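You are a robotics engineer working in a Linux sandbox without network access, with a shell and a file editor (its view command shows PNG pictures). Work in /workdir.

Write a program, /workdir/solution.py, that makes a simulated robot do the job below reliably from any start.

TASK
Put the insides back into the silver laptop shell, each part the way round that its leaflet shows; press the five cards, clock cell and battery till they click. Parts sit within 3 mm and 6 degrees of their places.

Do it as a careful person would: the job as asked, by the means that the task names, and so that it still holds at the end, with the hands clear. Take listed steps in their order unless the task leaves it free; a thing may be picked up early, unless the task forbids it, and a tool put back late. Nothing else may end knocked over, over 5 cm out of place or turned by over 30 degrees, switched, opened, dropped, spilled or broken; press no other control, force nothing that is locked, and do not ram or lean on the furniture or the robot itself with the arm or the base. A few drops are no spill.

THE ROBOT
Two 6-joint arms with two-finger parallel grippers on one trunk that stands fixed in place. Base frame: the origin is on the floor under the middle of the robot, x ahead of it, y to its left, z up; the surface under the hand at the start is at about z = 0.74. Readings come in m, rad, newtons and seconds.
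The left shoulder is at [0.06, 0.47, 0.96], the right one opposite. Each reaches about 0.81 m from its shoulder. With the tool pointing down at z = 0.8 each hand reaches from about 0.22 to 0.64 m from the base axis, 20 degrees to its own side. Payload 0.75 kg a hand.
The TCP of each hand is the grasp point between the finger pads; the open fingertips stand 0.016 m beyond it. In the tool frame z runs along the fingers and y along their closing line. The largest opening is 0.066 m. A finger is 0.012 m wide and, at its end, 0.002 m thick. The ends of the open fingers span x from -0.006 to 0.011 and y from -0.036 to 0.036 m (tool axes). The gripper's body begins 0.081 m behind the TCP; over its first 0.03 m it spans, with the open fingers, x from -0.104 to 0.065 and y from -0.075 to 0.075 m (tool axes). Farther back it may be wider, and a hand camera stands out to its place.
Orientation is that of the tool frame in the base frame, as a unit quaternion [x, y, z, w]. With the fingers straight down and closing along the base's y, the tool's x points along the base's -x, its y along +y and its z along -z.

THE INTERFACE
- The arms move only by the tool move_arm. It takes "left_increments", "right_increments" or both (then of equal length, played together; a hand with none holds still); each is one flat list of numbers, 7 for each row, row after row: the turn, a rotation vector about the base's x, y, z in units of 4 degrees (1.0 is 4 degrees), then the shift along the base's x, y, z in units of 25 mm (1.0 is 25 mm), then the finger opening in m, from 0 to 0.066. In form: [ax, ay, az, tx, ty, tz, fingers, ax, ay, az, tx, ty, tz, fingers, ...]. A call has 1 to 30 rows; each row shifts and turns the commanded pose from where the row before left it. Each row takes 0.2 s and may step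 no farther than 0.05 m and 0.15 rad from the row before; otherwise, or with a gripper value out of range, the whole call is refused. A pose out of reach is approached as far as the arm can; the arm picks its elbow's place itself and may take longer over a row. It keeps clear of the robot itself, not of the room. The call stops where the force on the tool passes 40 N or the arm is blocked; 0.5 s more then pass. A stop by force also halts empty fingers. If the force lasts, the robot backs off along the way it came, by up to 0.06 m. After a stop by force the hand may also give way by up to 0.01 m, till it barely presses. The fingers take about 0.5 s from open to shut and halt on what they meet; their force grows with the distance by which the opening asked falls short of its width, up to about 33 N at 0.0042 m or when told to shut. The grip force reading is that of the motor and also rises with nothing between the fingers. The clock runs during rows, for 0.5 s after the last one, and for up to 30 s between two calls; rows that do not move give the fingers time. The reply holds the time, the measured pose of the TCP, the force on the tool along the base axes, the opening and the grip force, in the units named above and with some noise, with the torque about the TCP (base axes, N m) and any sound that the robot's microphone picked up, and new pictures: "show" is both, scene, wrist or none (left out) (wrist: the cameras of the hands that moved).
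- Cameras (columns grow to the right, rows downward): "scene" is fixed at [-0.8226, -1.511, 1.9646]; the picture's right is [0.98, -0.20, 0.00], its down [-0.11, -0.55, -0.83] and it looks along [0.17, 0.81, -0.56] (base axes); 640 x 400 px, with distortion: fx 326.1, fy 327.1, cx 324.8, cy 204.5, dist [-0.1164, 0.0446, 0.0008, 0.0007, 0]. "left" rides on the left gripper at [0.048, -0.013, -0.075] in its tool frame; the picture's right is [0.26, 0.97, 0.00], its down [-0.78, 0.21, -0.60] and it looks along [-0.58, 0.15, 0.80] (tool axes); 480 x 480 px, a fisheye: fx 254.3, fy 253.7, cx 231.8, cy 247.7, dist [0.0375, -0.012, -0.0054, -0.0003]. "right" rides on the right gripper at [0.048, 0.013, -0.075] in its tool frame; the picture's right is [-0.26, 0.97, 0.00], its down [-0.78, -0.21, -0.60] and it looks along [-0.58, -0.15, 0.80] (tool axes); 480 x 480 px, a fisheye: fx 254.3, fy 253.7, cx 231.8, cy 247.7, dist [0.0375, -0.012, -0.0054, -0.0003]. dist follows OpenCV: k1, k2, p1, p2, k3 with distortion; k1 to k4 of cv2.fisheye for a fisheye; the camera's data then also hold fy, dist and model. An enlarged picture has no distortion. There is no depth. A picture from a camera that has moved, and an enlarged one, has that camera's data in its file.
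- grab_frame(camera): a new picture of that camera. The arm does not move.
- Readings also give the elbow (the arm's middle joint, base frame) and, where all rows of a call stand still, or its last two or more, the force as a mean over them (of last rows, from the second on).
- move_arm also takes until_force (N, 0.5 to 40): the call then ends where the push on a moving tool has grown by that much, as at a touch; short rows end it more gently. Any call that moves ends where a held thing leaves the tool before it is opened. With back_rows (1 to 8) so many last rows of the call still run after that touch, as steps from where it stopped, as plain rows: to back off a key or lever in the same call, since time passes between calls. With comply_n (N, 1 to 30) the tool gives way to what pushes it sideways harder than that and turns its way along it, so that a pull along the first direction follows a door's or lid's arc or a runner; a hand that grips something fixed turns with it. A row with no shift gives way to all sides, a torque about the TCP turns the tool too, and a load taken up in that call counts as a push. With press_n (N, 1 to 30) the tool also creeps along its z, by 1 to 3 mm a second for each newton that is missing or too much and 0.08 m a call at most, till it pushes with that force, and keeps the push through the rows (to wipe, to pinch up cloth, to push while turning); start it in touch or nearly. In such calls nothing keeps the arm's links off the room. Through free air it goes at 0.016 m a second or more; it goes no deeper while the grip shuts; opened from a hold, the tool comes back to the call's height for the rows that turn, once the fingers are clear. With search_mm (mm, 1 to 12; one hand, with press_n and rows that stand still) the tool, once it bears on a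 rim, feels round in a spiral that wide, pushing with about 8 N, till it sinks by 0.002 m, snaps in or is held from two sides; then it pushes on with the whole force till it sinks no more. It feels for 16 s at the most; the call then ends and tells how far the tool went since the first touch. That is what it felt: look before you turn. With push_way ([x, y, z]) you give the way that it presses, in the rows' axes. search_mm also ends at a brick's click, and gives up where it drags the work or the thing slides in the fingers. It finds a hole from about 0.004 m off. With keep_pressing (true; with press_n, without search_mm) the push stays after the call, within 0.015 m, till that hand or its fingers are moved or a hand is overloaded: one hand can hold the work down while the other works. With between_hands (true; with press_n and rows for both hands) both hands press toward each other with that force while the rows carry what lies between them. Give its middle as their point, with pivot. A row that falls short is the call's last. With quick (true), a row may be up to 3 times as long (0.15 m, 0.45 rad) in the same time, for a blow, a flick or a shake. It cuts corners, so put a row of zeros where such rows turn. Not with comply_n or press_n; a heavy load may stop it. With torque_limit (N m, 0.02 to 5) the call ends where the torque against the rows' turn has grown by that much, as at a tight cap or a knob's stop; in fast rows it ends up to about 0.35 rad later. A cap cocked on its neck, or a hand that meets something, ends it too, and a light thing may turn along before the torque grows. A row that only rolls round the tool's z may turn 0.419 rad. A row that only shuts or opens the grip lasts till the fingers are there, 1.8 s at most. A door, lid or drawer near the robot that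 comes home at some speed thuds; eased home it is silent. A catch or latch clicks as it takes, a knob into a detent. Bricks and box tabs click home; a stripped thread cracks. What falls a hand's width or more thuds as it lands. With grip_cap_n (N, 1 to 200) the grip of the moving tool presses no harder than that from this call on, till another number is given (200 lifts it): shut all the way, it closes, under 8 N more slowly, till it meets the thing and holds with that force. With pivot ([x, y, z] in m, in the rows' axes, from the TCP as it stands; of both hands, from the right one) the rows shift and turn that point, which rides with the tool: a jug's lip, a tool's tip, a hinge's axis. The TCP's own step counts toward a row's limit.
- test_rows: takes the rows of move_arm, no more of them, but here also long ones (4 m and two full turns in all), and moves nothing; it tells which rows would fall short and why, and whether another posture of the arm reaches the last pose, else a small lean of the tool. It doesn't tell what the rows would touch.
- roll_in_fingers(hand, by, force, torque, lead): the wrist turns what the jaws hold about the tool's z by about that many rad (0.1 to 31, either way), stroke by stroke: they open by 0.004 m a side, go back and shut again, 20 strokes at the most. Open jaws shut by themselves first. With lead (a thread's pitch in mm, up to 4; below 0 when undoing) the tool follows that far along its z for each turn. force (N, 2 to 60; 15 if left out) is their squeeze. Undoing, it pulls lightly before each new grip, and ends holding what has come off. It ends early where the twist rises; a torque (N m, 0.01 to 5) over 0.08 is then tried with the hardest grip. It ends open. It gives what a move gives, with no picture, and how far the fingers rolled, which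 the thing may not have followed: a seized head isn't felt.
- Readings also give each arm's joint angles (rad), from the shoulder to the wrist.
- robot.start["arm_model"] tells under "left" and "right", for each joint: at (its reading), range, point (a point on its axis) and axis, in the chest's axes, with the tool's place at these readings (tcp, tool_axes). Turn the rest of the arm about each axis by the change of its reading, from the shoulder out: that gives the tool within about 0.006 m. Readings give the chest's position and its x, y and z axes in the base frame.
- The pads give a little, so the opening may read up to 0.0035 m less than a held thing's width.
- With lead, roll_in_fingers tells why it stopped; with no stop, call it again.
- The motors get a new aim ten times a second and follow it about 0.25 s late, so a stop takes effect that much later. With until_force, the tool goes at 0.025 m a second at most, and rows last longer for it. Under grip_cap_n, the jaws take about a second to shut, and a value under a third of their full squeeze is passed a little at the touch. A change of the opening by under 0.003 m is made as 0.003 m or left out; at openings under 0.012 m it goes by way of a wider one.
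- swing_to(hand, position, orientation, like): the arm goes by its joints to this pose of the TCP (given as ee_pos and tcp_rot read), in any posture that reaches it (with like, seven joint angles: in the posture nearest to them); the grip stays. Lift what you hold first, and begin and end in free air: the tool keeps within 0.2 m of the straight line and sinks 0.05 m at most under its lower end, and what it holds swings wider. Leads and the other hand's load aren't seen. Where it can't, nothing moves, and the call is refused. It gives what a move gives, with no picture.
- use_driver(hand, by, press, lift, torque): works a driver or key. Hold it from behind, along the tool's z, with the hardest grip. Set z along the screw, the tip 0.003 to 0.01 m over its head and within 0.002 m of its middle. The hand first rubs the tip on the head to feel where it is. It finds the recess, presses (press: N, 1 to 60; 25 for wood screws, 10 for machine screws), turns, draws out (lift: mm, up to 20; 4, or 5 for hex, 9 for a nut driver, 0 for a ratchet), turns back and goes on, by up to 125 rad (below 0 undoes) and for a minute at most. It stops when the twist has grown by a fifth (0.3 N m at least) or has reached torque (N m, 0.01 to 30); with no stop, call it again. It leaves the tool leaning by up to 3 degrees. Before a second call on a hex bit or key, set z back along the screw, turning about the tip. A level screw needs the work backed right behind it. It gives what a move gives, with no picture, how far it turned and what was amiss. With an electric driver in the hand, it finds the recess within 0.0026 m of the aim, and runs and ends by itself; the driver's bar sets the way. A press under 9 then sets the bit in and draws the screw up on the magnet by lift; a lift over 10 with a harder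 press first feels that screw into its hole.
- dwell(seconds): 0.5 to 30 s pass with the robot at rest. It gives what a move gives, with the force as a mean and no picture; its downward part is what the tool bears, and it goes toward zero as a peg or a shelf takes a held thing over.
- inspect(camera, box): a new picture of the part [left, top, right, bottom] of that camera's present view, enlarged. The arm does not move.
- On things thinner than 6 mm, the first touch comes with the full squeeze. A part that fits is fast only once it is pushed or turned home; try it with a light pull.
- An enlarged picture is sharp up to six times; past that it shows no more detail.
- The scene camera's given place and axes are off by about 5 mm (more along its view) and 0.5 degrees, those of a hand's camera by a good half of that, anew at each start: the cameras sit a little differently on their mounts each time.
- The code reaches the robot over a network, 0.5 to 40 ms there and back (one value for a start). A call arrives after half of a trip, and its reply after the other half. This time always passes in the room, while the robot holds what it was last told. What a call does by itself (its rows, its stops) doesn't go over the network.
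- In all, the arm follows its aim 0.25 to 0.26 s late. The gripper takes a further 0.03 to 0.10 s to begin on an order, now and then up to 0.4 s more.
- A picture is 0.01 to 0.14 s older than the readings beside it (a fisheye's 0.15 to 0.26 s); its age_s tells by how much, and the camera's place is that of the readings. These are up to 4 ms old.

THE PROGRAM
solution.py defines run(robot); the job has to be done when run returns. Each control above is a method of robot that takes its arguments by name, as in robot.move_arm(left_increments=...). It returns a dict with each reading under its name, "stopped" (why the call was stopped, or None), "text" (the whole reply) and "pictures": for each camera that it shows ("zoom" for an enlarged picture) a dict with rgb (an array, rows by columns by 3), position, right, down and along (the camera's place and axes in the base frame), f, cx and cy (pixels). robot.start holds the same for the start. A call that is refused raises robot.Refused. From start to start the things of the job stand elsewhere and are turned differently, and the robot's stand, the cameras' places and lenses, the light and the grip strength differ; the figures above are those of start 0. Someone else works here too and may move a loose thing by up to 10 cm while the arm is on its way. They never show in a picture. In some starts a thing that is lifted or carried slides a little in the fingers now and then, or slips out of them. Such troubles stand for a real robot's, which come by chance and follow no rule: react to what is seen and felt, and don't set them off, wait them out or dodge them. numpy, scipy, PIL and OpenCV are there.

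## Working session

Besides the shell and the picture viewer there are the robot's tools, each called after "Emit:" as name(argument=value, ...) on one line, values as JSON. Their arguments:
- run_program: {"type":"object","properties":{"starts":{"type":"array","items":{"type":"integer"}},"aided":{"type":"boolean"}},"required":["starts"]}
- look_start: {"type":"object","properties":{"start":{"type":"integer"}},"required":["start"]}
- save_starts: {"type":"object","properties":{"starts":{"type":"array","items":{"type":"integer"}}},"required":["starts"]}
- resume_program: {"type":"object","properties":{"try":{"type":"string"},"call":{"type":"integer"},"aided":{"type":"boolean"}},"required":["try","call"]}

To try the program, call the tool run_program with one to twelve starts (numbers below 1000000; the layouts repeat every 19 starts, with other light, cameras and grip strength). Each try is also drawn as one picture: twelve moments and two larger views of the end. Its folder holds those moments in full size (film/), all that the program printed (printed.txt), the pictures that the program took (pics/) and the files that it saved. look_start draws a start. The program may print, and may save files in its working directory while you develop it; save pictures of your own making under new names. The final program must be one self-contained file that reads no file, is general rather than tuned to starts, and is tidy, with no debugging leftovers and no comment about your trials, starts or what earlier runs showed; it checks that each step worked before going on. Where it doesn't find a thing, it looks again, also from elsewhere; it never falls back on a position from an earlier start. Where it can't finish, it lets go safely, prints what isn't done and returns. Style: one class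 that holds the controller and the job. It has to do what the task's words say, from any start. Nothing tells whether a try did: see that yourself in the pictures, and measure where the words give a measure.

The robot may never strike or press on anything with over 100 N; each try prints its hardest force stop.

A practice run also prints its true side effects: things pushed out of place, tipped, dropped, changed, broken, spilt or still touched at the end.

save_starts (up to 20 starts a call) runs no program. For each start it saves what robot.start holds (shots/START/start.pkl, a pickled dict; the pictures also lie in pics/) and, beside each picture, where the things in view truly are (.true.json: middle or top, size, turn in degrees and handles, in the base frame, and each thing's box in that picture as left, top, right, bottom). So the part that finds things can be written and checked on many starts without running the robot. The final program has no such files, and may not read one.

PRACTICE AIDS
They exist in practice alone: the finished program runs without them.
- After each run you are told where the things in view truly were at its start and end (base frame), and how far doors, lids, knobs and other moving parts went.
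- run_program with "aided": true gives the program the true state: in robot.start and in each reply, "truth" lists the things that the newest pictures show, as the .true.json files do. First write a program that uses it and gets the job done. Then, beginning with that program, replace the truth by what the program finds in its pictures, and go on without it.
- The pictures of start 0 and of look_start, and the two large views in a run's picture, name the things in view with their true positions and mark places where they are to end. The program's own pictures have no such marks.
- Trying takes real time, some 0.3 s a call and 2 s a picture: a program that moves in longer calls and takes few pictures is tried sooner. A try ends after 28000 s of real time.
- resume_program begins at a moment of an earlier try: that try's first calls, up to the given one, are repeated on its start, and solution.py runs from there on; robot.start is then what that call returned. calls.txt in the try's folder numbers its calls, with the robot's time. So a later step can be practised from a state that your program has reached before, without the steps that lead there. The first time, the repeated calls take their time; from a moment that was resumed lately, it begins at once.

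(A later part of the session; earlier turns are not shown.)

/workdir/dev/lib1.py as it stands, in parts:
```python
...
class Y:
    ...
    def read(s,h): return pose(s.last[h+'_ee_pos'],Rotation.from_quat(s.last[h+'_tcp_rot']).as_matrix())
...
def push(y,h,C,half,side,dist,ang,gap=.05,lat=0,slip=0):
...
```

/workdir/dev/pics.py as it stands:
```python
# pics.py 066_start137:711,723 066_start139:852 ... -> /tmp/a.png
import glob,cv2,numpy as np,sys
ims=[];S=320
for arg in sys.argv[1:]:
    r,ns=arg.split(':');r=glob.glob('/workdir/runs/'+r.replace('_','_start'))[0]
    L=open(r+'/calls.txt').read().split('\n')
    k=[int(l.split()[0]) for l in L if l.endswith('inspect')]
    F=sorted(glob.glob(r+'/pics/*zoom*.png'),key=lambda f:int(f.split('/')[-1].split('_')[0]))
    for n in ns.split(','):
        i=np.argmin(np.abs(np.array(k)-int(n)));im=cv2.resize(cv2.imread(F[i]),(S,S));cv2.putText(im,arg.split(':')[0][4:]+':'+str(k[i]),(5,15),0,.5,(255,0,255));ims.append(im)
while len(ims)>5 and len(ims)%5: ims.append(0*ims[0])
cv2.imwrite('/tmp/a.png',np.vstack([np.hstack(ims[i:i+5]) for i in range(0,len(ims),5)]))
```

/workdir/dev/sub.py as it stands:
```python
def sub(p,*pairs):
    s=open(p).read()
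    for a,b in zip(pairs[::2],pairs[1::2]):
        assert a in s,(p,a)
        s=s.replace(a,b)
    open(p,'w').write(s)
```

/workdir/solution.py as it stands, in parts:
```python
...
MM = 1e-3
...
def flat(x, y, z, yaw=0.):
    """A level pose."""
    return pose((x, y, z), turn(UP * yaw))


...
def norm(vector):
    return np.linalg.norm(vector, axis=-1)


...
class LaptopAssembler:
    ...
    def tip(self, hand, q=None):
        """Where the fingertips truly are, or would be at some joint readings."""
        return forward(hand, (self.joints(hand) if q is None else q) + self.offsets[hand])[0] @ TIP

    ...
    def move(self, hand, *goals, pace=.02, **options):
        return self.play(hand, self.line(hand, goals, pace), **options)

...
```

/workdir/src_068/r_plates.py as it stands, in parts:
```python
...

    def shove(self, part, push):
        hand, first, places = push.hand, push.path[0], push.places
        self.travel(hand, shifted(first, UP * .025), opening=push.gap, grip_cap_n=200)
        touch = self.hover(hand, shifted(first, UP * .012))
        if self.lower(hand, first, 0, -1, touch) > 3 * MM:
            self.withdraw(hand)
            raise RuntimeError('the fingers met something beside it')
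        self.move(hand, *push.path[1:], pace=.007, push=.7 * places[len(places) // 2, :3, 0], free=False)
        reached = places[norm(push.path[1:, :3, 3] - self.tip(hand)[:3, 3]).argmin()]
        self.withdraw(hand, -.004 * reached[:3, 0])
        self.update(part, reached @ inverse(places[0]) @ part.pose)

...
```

```bash
cd /workdir && cat src/m_motion.py
```

```text
# ---------------------------------------------------------------------------------------------------------------------
# The robot and its job.

TABLE = .74  # The table's height before it is measured.
ROOM = .26  # How far away a part is put that is in another's way.
TIP = pose((.003, 0, .0165))  # The point between the fingertips, in the tool's frame.
LENS = {'left': np.array([.045, -.013, -.0915]), 'right': np.array([.045, .013, -.0915])}  # From that point.
PARKED = {hand: pose((.3, SHOULDER[hand][1], .93), tool_axes(0)) for hand in HANDS}
TUCKED = .3, 1.85, 0, 1  # The four middle joints of an arm that is drawn in.

# Points of the gripper that have to keep before the face of the robot's stand, or above its top and the arms' bases.
BULK = MM * np.array([*product((-105, 55), (-20, 20), (-110, -134, -158)),
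                      *product((-24, 21), (-65, 65), (-35, -78, -121))])
STAND, STAND_TOP, BASE_TOP = .181, .845, .891

# For calibration: well marked spots of the shell, the headings and leans to view them with, and the spread of the
# unknowns, which are each arm's joint offsets and camera mount, and the shell's pose.
LANDMARKS = MM * np.array([(-115, 80, 8), (110, 85, 8), (-115, -25, 8), (135, -90, 8),
                           (55, -80, 8), (45, 45, 8), (-80, -95, 8)])
POSTURES = (0, 5), (0, -20), (0, 42), (70, 18), (140, -8), (-70, 30), (-140, -8), (0, 30), (35, 42)
ERROR_SPREAD = np.array([.02, .01, .01, .04, .04, .04, .003, .003, .003, .006, .006, .006] * 2
                        + [.1, .1, .001, .0002, .0002, .2])

# The middles of the wide views that cover one half of the table.
SWEEP = (.29, .13), (.48, .11), (.67, .11), (.67, .32), (.48, .32), (.29, .32), (.29, .53), (.48, .53), (.67, .53)


class LaptopAssembler:
    """Puts the parts back into the laptop. A step that does not work out raises a RuntimeError and is tried anew."""

    def __init__(self, robot):
        self.robot = robot
        self.reading = robot.start
        self.troubles = RuntimeError, ValueError, cv2.error, robot.Refused
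        self.clicks = 0
        self.random = np.random.default_rng(0)

        self.offsets = {hand: np.zeros(6) for hand in HANDS}
        self.aim = {hand: self.joints(hand) + slack(hand, self.joints(hand))[0] for hand in HANDS}
        self.opening = dict.fromkeys(HANDS, WIDEST)
        self.held = dict.fromkeys(HANDS)
        self.barred = []  # Poses at which an arm has come too near to the robot itself.

        self.mount = {hand: np.eye(4) for hand in HANDS}
        self.light = dict.fromkeys(HANDS, 0)
        self.blur = dict.fromkeys(HANDS, 5 * MM)  # How well the fingers' place in a picture is known.
        self.optics = {}
        for hand in HANDS:
            picture = robot.start['pictures'][hand]
            self.optics[hand] = picture['f'], (picture['cx'], picture['cy']), self.lens(hand, picture)

        self.table = TABLE
        self.mat = None  # Its outline.
        self.bare = []  # The table beside the mat.
        self.clutter = []  # The pads and the leaflet.
        self.dropped = set()  # The kinds of parts that may lie anywhere and any way up.
        self.tried_berths = []
        self.shell = SimpleNamespace(kind='shell', solids=SHAPES['shell'], pose=None)
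        self.parts = []
        for kind, base, x, y, z, yaw in STEPS:
            self.parts.append(SimpleNamespace(
                kind=kind, solids=SHAPES[kind], pose=None,
                base=next(thing for thing in (self.shell, *self.parts) if thing.kind == base),
                home=flat(x * MM, y * MM, z * MM, yaw * DEG),
                placed=False, clicked=False, trouble='its turn did not come',
                clicks=0,  # The count of clicks heard before it was put in.
                misses=0,  # Grips or nudges in a row that came to nothing.
                rest=np.zeros(3),  # Where in the shell the last nudge left it.
                shunned=[],  # Grips with which it did not get to where it should.
                lying=None))  # While a plate stands on edge: what it was, and where, when it lay flat.

    # Moving. All poses are those of the point between the fingertips.

    def joints(self, hand):
        """The joint angles as read, refined from the tool's pose, which is read more finely."""
        rough = np.array(self.reading[hand + '_joint angles'])[[0, 1, 3, 4, 5, 6]] * MIRROR[hand]
        tool = pose(self.reading[hand + '_ee_pos'], Rotation.from_quat(self.reading[hand + '_tcp_rot']).as_matrix())
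        fine = backward(hand, tool, rough)
        return fine if np.abs(fine - rough).max() < .03 else rough

    def tip(self, hand, q=None):
        """Where the fingertips truly are, or would be at some joint readings."""
        return forward(hand, (self.joints(hand) if q is None else q) + self.offsets[hand])[0] @ TIP

    def solve(self, hand, tip, near=None):
        return backward(hand, tip @ inverse(TIP), near) - self.offsets[hand]

    def line(self, hand, goals, pace, start=None, near=None):
        """Joint angles along straight lines through the goals, one set for each row."""
        start, path = (self.tip(hand), [self.joints(hand)]) if start is None else (start, [near])
        for goal in goals:
            step = difference(goal, start)
            count = int(max(norm(step[:3]) / pace, norm(step[3:]) / min(.11, 10 * pace))) + 1
            for share in np.arange(1, count + 1) / count:
                path.append(self.solve(hand, nudged(start, step * share), path[-1]))
                if np.isnan(path[-1]).any():
                    raise RuntimeError('out of reach')
            start = goal
        return path[1:]

    def send(self, hand, aims, **options):
        """Plays the joints' aims as rows; gives the reason if the robot stops."""
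        rows, before = [], forward(hand, self.aim[hand])[0]
        for aim in aims:
            after = forward(hand, aim)[0]
            step = difference(after, before)
            count = int(max(norm(step[:3]) / .048, norm(step[3:]) / .145)) + 1
            rows += [[*step[3:] / count / (4 * DEG), *step[:3] / count / .025, self.opening[hand]]] * count
            before = after
        for first in range(0, len(rows), 30):
            increments = [float(value) for row in rows[first:first + 30] for value in row]
            self.reading = self.robot.move_arm(**{hand + '_increments': increments}, **options)
            self.clicks += any(sound in self.reading['text'] for sound in ('snap', 'click'))
            if self.reading['stopped']:
                self.aim[hand] = self.joints(hand)
                if self.held[hand] and 'left the tool' in self.reading['stopped']:
                    self.lose(hand)
                return self.reading['stopped']
        self.aim[hand] = aims[-1]
        return None

    def play(self, hand, path, push=(0, 0, 0), opening=None, wait=0, free=True, **options):
        """Follows joint angles, aiming ahead by the joints' sag and friction and by the force to push with.
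        After a motion through free air, where the arm has come to rest tells where its aim truly is."""
        if opening is not None:
            self.opening[hand] = float(np.clip(opening, 0, WIDEST))
        start = before = self.joints(hand)
        sense, aims = np.zeros(6), []
        for q, force in zip(path, np.broadcast_to(push, (len(path), 3))):
            sense = np.clip(sense + (q - before) / .0007, -1, 1)
            sag, band = slack(hand, q)
            aims.append(q + sag + band * sense + force @ forward(hand, q)[1][:3] / STIFFNESS)
            before = q
        stopped = self.send(hand, aims + [aims[-1] if aims else self.aim[hand]] * wait, **options)
        if free and not stopped:
            q = self.joints(hand)
            sag, band = slack(hand, q)
            slid = (q - start) * sense > .0015
            lead = self.aim[hand] - q - sag
            self.aim[hand] = self.aim[hand] + .7 * (np.where(slid, band * sense, np.clip(lead, -band, band)) - lead)
        return stopped

    def move(self, hand, *goals, pace=.02, **options):
        return self.play(hand, self.line(hand, goals, pace), **options)

    def steering(self, hand, goal):
        """What the held part, or else the fingertips, lack to a goal in x, y, z and turn, and the joint steps for each
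        of these. The shoulder does the upright part, and the wrist, which has the least friction, the rest."""
        place = self.tip(hand) @ self.held[hand].place if self.held[hand] else self.tip(hand)
        tool, jacobian = forward(hand, self.joints(hand) + self.offsets[hand])
        jacobian[:3] += np.cross(jacobian[3:].T, (place - tool)[:3, 3]).T
        steps, rows = np.eye(6)[:, [1, 3, 4, 5]], [0, 1, 2, 5]
        return difference(goal, place)[rows], steps @ np.linalg.inv((jacobian @ steps)[rows])

    def bearing(self, hand):
        """The upward force that the shoulder feels, its own friction included."""
        force = np.array(self.reading.get(hand + '_mean force', self.reading[hand + '_ft_force']))
        lever = apply(self.tip(hand), (0, 0, -HAND)) - SHOULDER[hand]
        return force[2] - lever[2] * (force[:2] @ lever[:2]) / (lever[:2] @ lever[:2])

    def hover(self, hand, tip):
        """Comes down slowly to a pose; gives the bearing beyond which the hand can be taken to touch something."""
        self.move(hand, tip, pace=.004, wait=2)
        heavy = self.held[hand] and HANDLING[self.held[hand].part.kind].squeeze > 50
        return np.clip(self.bearing(hand), 0 if heavy else 2.2, 4) + 2.5

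    def lower(self, hand, goal, stop, rim, touch):
        """Lets the hand down to the height `stop` over a goal, or till it touches, and gives the height reached.
        It is lined up with the goal by the time that it passes the height of a rim."""
        patience = 5
        for _ in range(40):
            miss, steps = self.steering(hand, goal)
            height = -miss[2]
            if height < stop + .4 * MM or self.bearing(hand) > touch:
                break
            ground = rim if height > rim - 1.5 * MM else max(stop, 0)
            sink = min(height - stop, max(1.1 * MM, (height - ground) / 2), 3 * MM if self.held[hand] else np.inf)
            if height < rim - 1.5 * MM and self.held[hand]:
                miss *= 0
            elif patience and rim < height < rim + 2.5 * MM and norm(miss[:2]) + .02 * abs(miss[3]) > .45 * MM:
                sink, patience = 0, patience - 1
            self.send(hand, [self.aim[hand] + steps @ (miss * (.7, .7, 0, .7) - (0, 0, sink, 0))] * 3)
            if "robot's body" in self.reading['text']:
                self.barred.append(self.tip(hand))
                raise RuntimeError('the arm would meet the robot')
        return height

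    def hop(self, hand, goal, rise):
        """Lifts the hand a little and leaves it ready to come down toward a goal."""
        miss, steps = self.steering(hand, goal)
        aim = self.aim[hand] + steps @ (miss * (1, 1, 0, 1) + (0, 0, rise, 0))
        over = aim + steps[:, 2] * 1.5 * MM - 2 * slack(hand, self.joints(hand))[1] * (0, 1, 0, 0, 0, 0)
        self.send(hand, [over, over, (over + aim) / 2, aim, aim, aim])

    def withdraw(self, hand, back=(0, 0, 0)):
        tip = shifted(self.tip(hand), back)
        self.move(hand, shifted(tip, UP * .004), self.raised(hand, tip, tip[2, 3] + .03), pace=.006)

    def headroom(self, hand, tips):
        """How far the gripper keeps from the robot's own stand, as a share of a safe distance."""
        x, y, z = np.moveaxis(apply(tips, BULK), -1, 0)
        top = np.where(np.abs(y - SHOULDER[hand][1]) < .06, BASE_TOP, STAND_TOP)
        return np.minimum(np.maximum((x - STAND) / .02, (z - top) / .04).min(-1), 1)

    def allowed(self, hand, tips, margin=.02):
        """Whether the arm reaches poses with its gripper clear of the table and of the robot's own stand."""
        free = self.headroom(hand, tips) > 0
        for tip in self.barred:
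            free &= (norm((tips - tip)[..., :3, 3]) > .04) | (norm(norm((tips - tip)[..., :3, :3])) > .3)
        lowest = (tips[..., 2, :3] @ BODY.T).min(-1) + tips[..., 2, 3]
        return free & (lowest > self.table + .022) & (leeway(self.solve(hand, tips)) > margin)

    def ceiling(self, points, reach):
        """A height that is safely above all that lies within reach of some points."""
        tops = [apply(thing.pose, corners(thing.solids))[:, 2].max() for thing in self.things(*self.clutter)
                if norm(points[..., :2] - thing.pose[:2, 3]).min() < reach]
        top = max(tops, default=self.table)
        return top + np.clip(.6 * (top - self.table), .018, .035)

    def bulk(self, hand, tips):
        """Points of a hand and of its load at some poses."""
        hold = self.held[hand]
        load = [apply(hold.place, corners(hold.part.solids))] if hold else []
        return apply(tips, np.vstack([gripper(self.opening[hand]), *load]))

    def brushes(self, hand, tips):
        """Whether a hand or its load would come near the leaflet at any of some poses."""
        leaflets = [thing for thing in self.clutter if thing.kind == 'leaflet']
        return (clearance(self.bulk(hand, np.array(tips)), leaflets) < .012).any()

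    def raised(self, hand, tip, height):
        """A pose with the hand and its load above a height, drawn in as far as the arm's reach needs."""
        rise = max(0, height - self.bulk(hand, tip)[:, 2].min())
        inward = unit((SHOULDER[hand] - tip[:3, 3]) * (1, 1, 0))
        for back in np.arange(0, .15, .005):
            goal = shifted(tip, UP * rise + inward * back)
            if leeway(self.solve(hand, goal)) > -.01:
                return goal
        return tip

    def arc(self, hand, start, goal, first, height):
        """Joint angles along a straight line above a height, with the wrist turning the way that its joints allow."""
        last = self.solve(hand, goal)
        if np.isnan(last).any():
            raise RuntimeError('out of reach')
        count = int(max(norm(goal[:3, 3] - start[:3, 3]) / .035, np.abs(last - first).max() / .12)) + 1
        path = []
        for share in np.arange(1, count + 1) / count:
            q = first + share * (last - first)
            tip = pose(start[:3, 3] + share * (goal - start)[:3, 3], self.tip(hand, q)[:3, :3])
            straight = self.solve(hand, self.raised(hand, tip, height), q)
            path.append(straight if leeway(straight) > -.01 else q)
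        return path

    def crossing(self, hand, start, goal, first, height):
        """An arc or, where the leaflet stands in its way, three of them by way of poses with the arm drawn in."""
        path = self.arc(hand, start, goal, first, height)
        if self.brushes(hand, [self.tip(hand, q) for q in path]):
            tucked = [forward(hand, np.r_[q[0], TUCKED, q[5]])[0] @ TIP for q in (first, path[-1])]
            path = [first]
            for before, after in pairwise([start, *(self.raised(hand, tip, height) for tip in tucked), goal]):
                path += self.arc(hand, before, after, path[-1], height)
        return path

    def travel(self, hand, goal, **options):
        """Takes a hand to a pose, above everything on the table and with the other hand out of the way."""
        other = HANDS[hand == 'left']
        if norm((self.tip(other) - goal)[:2, 3]) < .36 and norm((self.tip(other) - PARKED[other])[:3, 3]) > .05:
            self.travel(other, PARKED[other])
        start, hold = self.tip(hand), self.held[hand]
        step = difference(goal, start)
        if norm(step[:2]) < .012 and norm(step[3:]) < .15:
            self.move(hand, goal, **options)
            return
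        reach = .12 + (norm(corners(hold.part.solids)).max() if hold else .08)
        height = self.ceiling(np.linspace(start[:2, 3], goal[:2, 3], 20), reach)
        height = max(height, self.table + (.042 if hold else .075))
        first, last = (self.raised(hand, tip, height) for tip in (start, goal))
        path = self.line(hand, [first, first], .015) if first[2, 3] > start[2, 3] else []
        path += self.crossing(hand, first, last, path[-1] if path else self.joints(hand), height)
        path += self.line(hand, [last, goal], .015, last, path[-1]) if last[2, 3] > goal[2, 3] else []
        if self.play(hand, path, **options):
            raise RuntimeError(f'the {hand} arm was stopped on its way')
```

```bash
cd /workdir && for r in 062_start50 063_start81 064_start90 064_start95 065_start104 065_start128 066_start135; do echo == $r; grep -B3 -A1 "force on the tool passed" runs/$r/log.txt | cut -c1-130 | head -14; done; python3 dev/pics.py 068_193:320,322,335,349,352,366,380
```

```text
== 062_start50
376      fit memory q0.61 n298 [0.2 -3.7 0.7 | 0.0 0.2 -0.5] z-738.0
376      fit memory q0.60 n297 [0.2 3.3 0.8 | 0.1 -0.1 -0.5] z-738.0
376    inspect memory True [0.2 0.4 2.0 | -0.2 -0.1 -0.3][0.2 0.4 0.0 | -0.0 -0.0 -0.4]
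383    STOPPED stopped in row 6 (left hand): the force on the tool passed its limit at 40 N (the readings are from after the stop)
384   SETBACK in press it did not click
--
470      fit memory q0.61 n316 [0.1 -2.9 1.0 | 0.7 0.3 -0.0] z-737.7
470      fit memory q0.62 n316 [0.1 4.1 0.9 | 0.2 0.2 -0.0] z-737.8
470    inspect memory True [0.7 1.8 2.2 | 0.6 -0.0 -0.2][0.7 1.8 -0.0 | 0.0 0.0 -0.2]
477    STOPPED stopped in row 8 (left hand): the force on the tool passed its limit at 40 N (the readings are from after the stop)
478   SETBACK in press it did not click
--
510      fit memory q0.60 n300 [0.1 -2.4 0.6 | -0.4 0.1 -0.5] z-738.2
510      fit memory q0.61 n301 [0.1 4.5 0.6 | -0.4 -0.1 -0.5] z-738.2
== 063_start81
518      fit storage q0.87 n341 [0.2 0.3 1.9 | -0.4 0.9 -0.7] z-738.1
518      fit storage q0.87 n341 [1.0 -0.2 1.5 | -0.3 0.5 -0.6] z-738.0
518    inspect storage True [0.2 0.4 2.0 | -1.0 1.2 -0.7][0.2 0.3 -0.0 | -0.0 -0.0 -0.7]
527    STOPPED stopped in row 4 (left hand): the force on the tool passed its limit at 40 N (the readings are from after the stop)
528   SETBACK in press it did not click
--
746 STATE drive t=1390 cpu=102
748   at [280.7 -411.3 -0.2 | -0.0 0.1 44.7] ([0.283, -0.411, 0.747], -135.0, 0)
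751    lower h -0.6 miss [ 1.9 -1.   0.6  6.6] bear 3.2/6.2
752    STOPPED stopped in row 6 (right hand): the force on the tool passed its limit at 48 N (the readings are from after the stop
753    shove right 185.8 to [280.7 -411.3 -0.2 | -0.0 0.1 44.7]
753 STATE drive t=1402 cpu=103
755   at [281.7 -410.0 -0.6 | 0.1 -0.0 45.3] ([0.284, -0.409, 0.747], -134.0, 0)
758    lower h -1.2 miss [ 0.1  0.7  1.2 -3.7] bear 3.7/6.2
== 064_start90
491      fit storage q0.96 n355 [-0.2 0.0 2.5 | -0.6 0.9 -0.0] z-737.5
491      fit storage q0.97 n320 [0.8 -0.7 0.7 | -0.5 0.2 -0.0] z-737.3
491    inspect storage True [-0.2 0.0 2.7 | -0.9 0.3 -0.0][-0.2 0.0 -0.0 | 0.0 -0.0 -0.0]
499    STOPPED stopped in row 5 (right hand): the force on the tool passed its limit at 40 N (the readings are from after the stop
500   SETBACK in press it did not click
== 064_start95
496      fit cell q0.44 n62 [-1.6 -1.1 0.5 | -0.4 -0.0 -0.0] z-739.3
496      fit cell q0.73 n113 [-1.4 3.2 1.2 | -0.7 -0.4 0.0] z-738.6
496    inspect cell True [-0.1 0.5 1.4 | -1.1 -0.7 -44.9][-0.1 0.5 0.0 | 0.0 0.0 -44.9]
505    STOPPED stopped in row 3 (left hand): the force on the tool passed its limit at 40 N (the readings are from after the stop)
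506   SETBACK in press it did not click
== 065_start104
861 STATE drive t=1584 cpu=95
863   at [311.1 -321.4 0.4 | 0.0 -0.2 8.4] ([0.307, -0.321, 0.747], -171.0, 0)
866    lower h -0.5 miss [ 0.9  1.   0.5 -8.2] bear 3.2/5.8
867    STOPPED stopped in row 13 (right hand): the force on the tool passed its limit at 45 N (the readings are from after the sto
868    shove right 180.0 to [334.1 -317.8 0.4 | 0.1 -0.2 20.2]
== 065_start128
935      fit battery q0.93 n231 [2.4 1.5 2.7 | 0.6 -2.1 0.4] z-737.3
935      fit battery q0.99 n251 [1.0 0.1 0.5 | 1.6 -3.5 0.4] z-733.3
935    inspect battery True [3.5 1.9 6.7 | 2.0 -3.1 0.2][3.5 1.9 0.0 | -0.0 0.0 0.2]
943    STOPPED stopped in row 8 (right hand): the force on the tool passed its limit at 40 N (the readings are from after the stop
944   SETBACK in press it did not click
--
948      fit battery q0.98 n321 [1.3 4.1 -1.5 | 4.6 0.0 0.7] z-741.5
948      fit battery q0.95 n322 [-1.8 2.2 -1.5 | 4.6 -0.1 0.5] z-741.5
948    inspect battery True [1.6 4.1 -1.5 | 4.6 -0.1 0.7][1.3 4.1 -0.0 | -0.0 0.0 0.7]
955    STOPPED stopped in row 8 (right hand): the force on the tool passed its limit at 40 N (the readings are from after the stop
956   SETBACK in press it did not click
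== 066_start135
674      fit cell q0.77 n208 [-0.5 -0.4 1.1 | 0.0 0.0 0.0] z-738.9
674      fit cell q0.76 n207 [-0.0 -0.0 -0.1 | -0.0 0.3 0.0] z-738.9
674    inspect cell True [-0.1 0.6 1.1 | 0.1 -0.0 -119.9][-0.1 0.6 0.0 | 0.0 -0.0 -120.0]
681    STOPPED stopped in row 6 (right hand): the force on the tool passed its limit at 40 N (the readings are from after the stop
682   SETBACK in press it did not click
```

View /tmp/a.png

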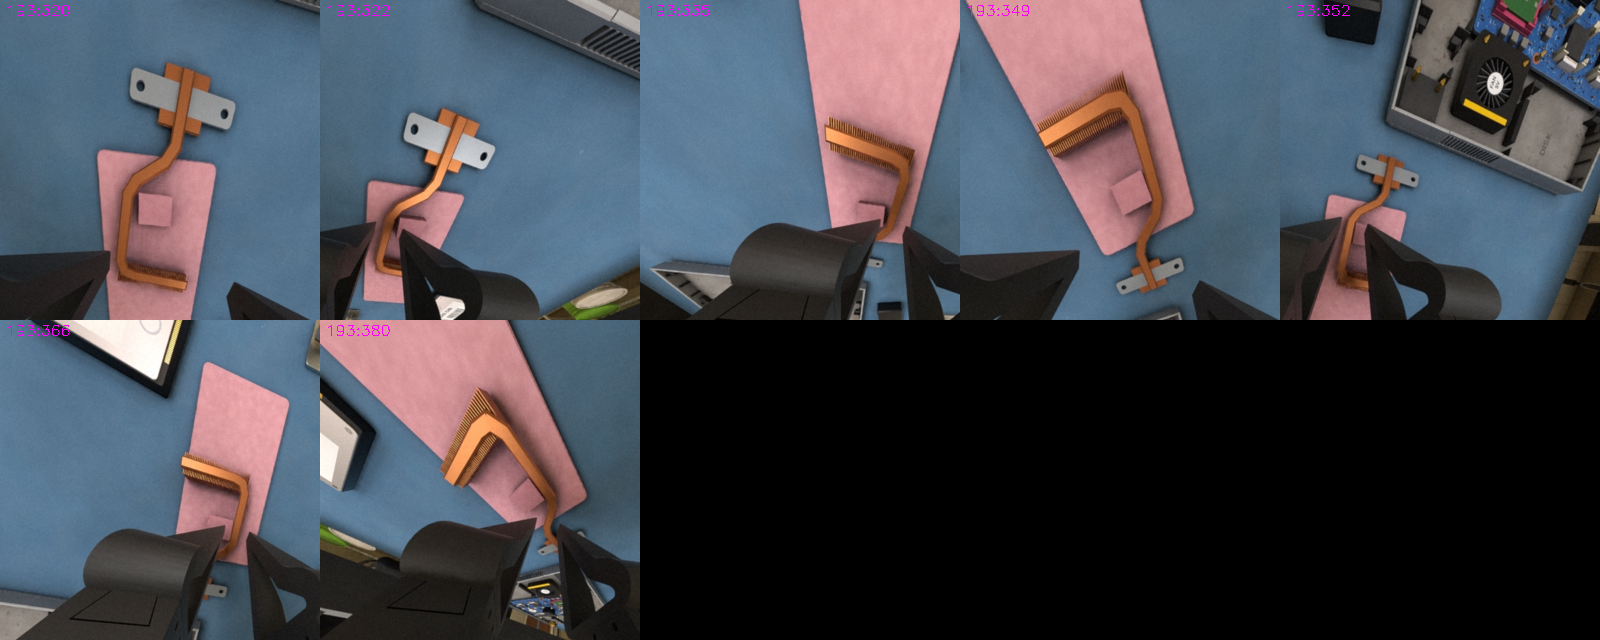

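```bash
cd /workdir && cat src/p_plan.py; for x in 197:225:290 198:315:330 198:405:415 205:252:262 205:428:438; do IFS=: read s a b <<< "$x"; echo == $s; bash dev/s.sh 068_start$s $a $b 150 | grep -v " fit "; done
```

```text
    # Planning which hand takes a part, how, and by way of which places.

    def strain(self, hand, tips, blind=False):
        """How awkward poses are for an arm and, unless it goes blind, its camera; infinite where they are too much."""
        above = flat(0, 0, .03) @ tips
        spare = np.minimum(leeway(self.solve(hand, tips)), leeway(self.solve(hand, above)) + .05)
        slant = np.arccos(tips[..., 2, :3] @ unit(LENS[hand]))
        cost = (.08 / np.maximum(spare, .01) + np.square(np.maximum(0, slant / DEG - 40) / 15)
                + 5 * np.square(1 - self.headroom(hand, tips)))
        return np.where((spare > .05) & (blind | (slant < 63 * DEG)) & self.allowed(hand, tips), cost, np.inf)

    def strains(self, places, options):
        """The strain by place, hand and grip."""
        tips = places[..., None, :, :] @ options.tips
        return np.stack([self.strain(hand, tips, options.rough) for hand in HANDS], -2)

    def efforts(self, part, place, options):
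        """The cost by hand and grip of holding a part at a place: the strain, and the want of room for the fingers."""
        room = clearance(apply(place, options.points), self.things(part))
        crowding = np.where(room > .1 * MM, .8 * MM / (np.maximum(room, 0) + .5 * MM), np.inf)
        return self.strains(place, options) + crowding

    def giving(self, part, home, options):
        """The cost by hand and grip of putting a part in its place. A fallen one is to be tipped over instead. That
        takes a grip that leans far back, best at the end that goes up; the jack always goes over toward its own x."""
        if part.kind not in FALLEN:
            return self.efforts(part, part.base.pose @ home, options)
        back = options.tips[:, :3, 0]
        able = (back[:, 2] > .38) & ((back[:, 0] < -.5) | (FALLEN[part.kind] != 'jack'))
        costs = 7 - 12 * back[:, 2] + 40 * (back * options.tips[:, :3, 3]).sum(1)
        return np.tile(np.where(able, costs, np.inf), (len(HANDS), 1))

    def free_places(self, part):
        """Poses where a part could be put down for a while, on the mat or on the shell's floor."""
        outside = product(np.arange(-.45, .46, .03), np.arange(-.33, .34, .03))
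        spots = [(x, y, 0) for x, y in outside if abs(x) > .2 or abs(y) > .14]
        spots += product(np.arange(-.16, .17, .02), np.arange(-.093, .1, .0155), [.004])
        spots = [spot for spot, (x, y, _) in zip(spots, apply(self.shell.pose, spots))
                 if .245 < x < .68 and cv2.pointPolygonTest(self.mat, (x, y), True) > .045]
        local = np.array([flat(*spot, yaw * DEG) for spot in spots for yaw in range(0, 360, 30)])
        places, spacing = self.shell.pose @ local, max(.008, norm(corners(part.solids)).max() / 5)
        points = apply(places, footprint(part.solids, spacing)) - UP * .02
        fittings = SimpleNamespace(solids=self.shell.solids[1:], pose=self.shell.pose)
        free = clearance(points, [fittings, *self.things(part, self.shell)]) > .007
        return places[free & ((local[:, 2, 3] > 0) | (clearance(points, [self.shell]) > .007))]

    def tow_path(self, part, place):
        return np.array([nudged(part.pose, difference(place, part.pose) * share) for share in np.linspace(.1, 1, 7)])

    def tow_places(self, part):
        """Poses that a part can be dragged to in a straight line. It keeps well away from the hinges, which would
        topple, and from the pads, which it would take along."""
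        moves = product(np.arange(-.14, .03, .02), np.arange(-.24, .25, .03), range(-60, 61, 15))
        paths = np.array([self.tow_path(part, nudged(part.pose, (x, y, 0, 0, 0, yaw * DEG))) for x, y, yaw in moves])
        points = apply(paths, footprint(part.solids, .02)) - UP * .02
        free = clearance(points, self.things(part)).min(1) > .006
        for thing in self.loose(part) + self.clutter:
            if thing.kind in ('hinge', 'pad'):
                rooms = clearance(points, [thing], .025)
                free &= rooms.min(1) >= rooms[:, 0]
        return paths[free, -1]

    def route(self, part, options, taking, away=None):
        """The cheapest next leg of a part's way: a hand, a grip, and the relay to put it down at (None for its place).
        `taking` is the cost so far by hand and grip. With `away` it is only to be put aside, far from that point."""
        rough = options.rough[0]
        aside, towed = rough or away is not None, rough and part.kind in TOWING
        thin = FALLEN.get(part.kind, part.kind) in THIN
        detour, hovering = (6, UP * 1.5 * MM) if thin else (3, 0)
        homes = [part.home @ flat(0, 0, 0, yaw * DEG) for yaw in EQUAL_TURNS.get(part.kind, [0])]
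        costs = taking + np.array([self.giving(part, home, options) for home in homes]) + (np.inf if aside else 0)
        turned, hand, grip = np.unravel_index(costs.argmin(), costs.shape)
        best = SimpleNamespace(cost=costs.min(), hand=HANDS[hand], grip=grip, relay=None, home=homes[turned])

        places = [] if best.cost < detour + 2 else self.tow_places(part) if towed else self.free_places(part)
        if away is not None:
            far = norm(places[:, :3, 3] - away) > max(ROOM, norm(part.pose[:3, 3] - away) + .1)
            places = places[far & (places[:, 2, 3] < self.table + .002)]
        if len(places):
            later = grips(part.kind)
            giving = np.min([self.giving(part, home, later) for home in homes], 0)
            giving = np.minimum(giving, 8 if aside and np.isfinite(giving).any() else np.inf) + later.costs
            hopes = np.concatenate([
                (self.strains(some, options) + taking).min((1, 2)) + (self.strains(some, later) + giving).min((1, 2))
                for some in np.array_split(places, len(places) // 40 + 1)])
            for count, index in enumerate(np.argsort(hopes)[:300]):
                if hopes[index] + detour >= best.cost or count > 20 and best.relay is not None:
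                    break
                place = places[index]
                costs = taking + self.efforts(part, shifted(place, hovering), options)
                for midway in self.tow_path(part, place) if towed else ():
                    costs = costs + self.efforts(part, midway, options) / 100
                cost = costs.min() + (self.efforts(part, place, later) + giving).min() + detour
                if cost < best.cost:
                    hand, grip = np.unravel_index(costs.argmin(), costs.shape)
                    best = SimpleNamespace(cost=cost, hand=HANDS[hand], grip=grip, relay=place)
        best.tip, best.width, best.rough, best.towed = options.tips[best.grip], options.widths[best.grip], rough, towed
        return best

    def plan(self, part, away=None):
        """How to take a part and where to, if at all. One that cannot be pinched well is first brought nearer."""
        for rough in (False, True):
            options = grips(part.kind, rough)
            taking = self.efforts(part, part.pose, options) + options.costs
            taking += sum(2.5 * np.exp(-np.square(options.tips - tip).sum((1, 2)) / .2) for tip in part.shunned)
            keep = np.flatnonzero(np.isfinite(taking).any(0))
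            if len(keep):
                options = SimpleNamespace(**{key: values[keep] for key, values in vars(options).items()})
                leg = self.route(part, options, taking[:, keep], away)
                if np.isfinite(leg.cost):
                    return leg
        return None
== 197
226    lower h -2.7 miss [ 1.4 -2.2  2.7  3.9] bear 2.6/5.5
227    hop miss [ 0.4 -1.1 -0.3 -6.3]
227    lower h 0.3 miss [ 0.4 -1.1 -0.3 -6.3] bear 1.8/5.5
228    pinch gap 0.0 F 12.8
231   SETBACK in pick the fingers missed it
231 LETGO RuntimeError: the fingers missed it
232  > follow_shell
234 STATE chip t=445 cpu=45
236   at [359.6 -55.7 6.3 | -0.4 -0.2 -179.6]
236    route chip c1.3 left w35 tip[0.  1.5 0.4] lean-12 
236  > pick chip
249    lower h -2.1 miss [ 0.5 -0.5  2.1  0.4] bear 2.6/4.7
250    pinch gap 34.2 F 11.1
252    route chip c1.2 left w35 tip[ 0.1  0.9 -0.4] lean-12 
252  > insert left
269    lower h 1.1 miss [-0.8  0.9 -1.1  1.9] bear 6.3/5.4
272    STOPPED stopped in row 3 (left hand): the held thing left the tool; the commanded pose is now the measured one
276    inspect chip True [-0.1 -0.1 -0.6 | 0.3 0.2 -0.2][-0.1 -0.1 0.0 | -0.0 0.0 -0.2]
276 STATE pipe t=504 cpu=47
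278   at [511.2 323.3 -3.5 | 4.0 5.7 -71.9]
278    route pipe c1.0 left w8 tip[-9.9 28.  10. ] lean6 
278  > pick pipe
283    lower h -0.2 miss [-0.1 -0.2  0.2 -2.4] bear 2.7/4.9
284    pinch gap 7.1 F 23.7
286    route pipe c0.7 left w8 tip[-10.4  27.6   9.6] lean5 
286  > insert left
== 198
315   at [523.1 -336.1 12.8 | -0.1 -0.4 93.8]
315    route memory c1.1 right w30 tip[ 0.  -0.9  0.7] lean-12 
315  > pick memory
320    lower h 0.4 miss [ 0.1  0.1 -0.4  3.6] bear 2.7/5.1
321    pinch gap 29.2 F 10.9
322    STOPPED stopped in row 4 (right hand): the held thing left the tool; the commanded pose is now the measured one
322 LETGO RuntimeError: it slipped out of the fingers
323  > follow_shell
325 STATE memory t=612 cpu=48
327    marking 0.35 green
327    examine memory True q1.00 [522.8 -339.1 12.0 | 1.3 0.3 94.9] []
327   at [522.8 -339.1 12.0 | 1.3 0.3 94.9]
327    route memory c1.4 right w30 tip[-0.  -1.7  1.2] lean18 
327  > pick memory
== 198
409    lower h 0.3 miss [ 1.4  0.8 -0.3  1.4] bear 2.7/4.9
410    pinch gap 25.2 F 11.2
411    STOPPED stopped in row 4 (right hand): the held thing left the tool; the commanded pose is now the measured one
411 LETGO RuntimeError: it slipped out of the fingers
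413  > follow_shell
415 STATE modem t=766 cpu=52
== 205
256    lower h 0.0 miss [ 1.7 -1.5 -0.   1.7] bear 2.9/5.3
257    pinch gap 34.3 F 10.1
258    STOPPED stopped in row 4 (left hand): the held thing left the tool; the commanded pose is now the measured one
258 LETGO RuntimeError: it slipped out of the fingers
259  > follow_shell
261 STATE chip t=508 cpu=51
== 205
432    lower h 1.4 miss [-0.5 -0.8 -1.4 -0.7] bear 5.2/4.9
434    STOPPED stopped in row 4 (right hand): the held thing left the tool; the commanded pose is now the measured one
437    inspect cell True [0.3 0.4 1.6 | -0.5 -0.1 60.0][0.3 0.4 0.0 | -0.0 0.0 60.0]
```

```bash
cd /workdir && python3 - <<'E'
exec(open('dev/sub.py').read())
sub('src/r_plates.py','''    def shove(self, part, push):
        hand, first, places = push.hand, push.path[0], push.places
''','''    def shove(self, part, push):
        """Pushes a part along a path. Fingers that wedge it against the ground go on at an upward slope."""
        hand, first, places = push.hand, push.path[0], push.places
''','''        self.move(hand, *push.path[1:], pace=.007, push=.7 * places[len(places) // 2, :3, 0], free=False)
        reached = places[norm(push.path[1:, :3, 3] - self.tip(hand)[:3, 3]).argmin()]
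''','''        ahead = push.path[1:]
        for _ in range(2):
            stopped = self.move(hand, *ahead, pace=.007, push=.7 * places[len(places) // 2, :3, 0], free=False)
            passed = norm(push.path[1:, :3, 3] - self.tip(hand)[:3, 3]).argmin()
            reached, ahead = places[passed], flat(0, 0, 3 * MM) @ push.path[passed + 2:]
            if not (stopped and len(ahead)):
                break
''')
sub('src/p_plan.py','''            taking += sum(2.5 * np.exp(-np.square(options.tips - tip).sum((1, 2)) / .2) for tip in part.shunned)
''','''            for tip in part.shunned:
                apart = np.square(options.tips - tip).sum(1)
                taking += 2.5 * np.exp(-apart.sum(1) / .2) + np.exp(-apart[:, 3] / .01 ** 2)
''')
E
bash dev/mk.sh && python3 dev/lint.py solution.py; bash dev/mk.sh dev/dbg.py dev/job.py dev/full1.py
```

```text
2684 solution.py
unused globals ['run']
unknown self. set() unused {'run'}
long []
2785 solution.py
```

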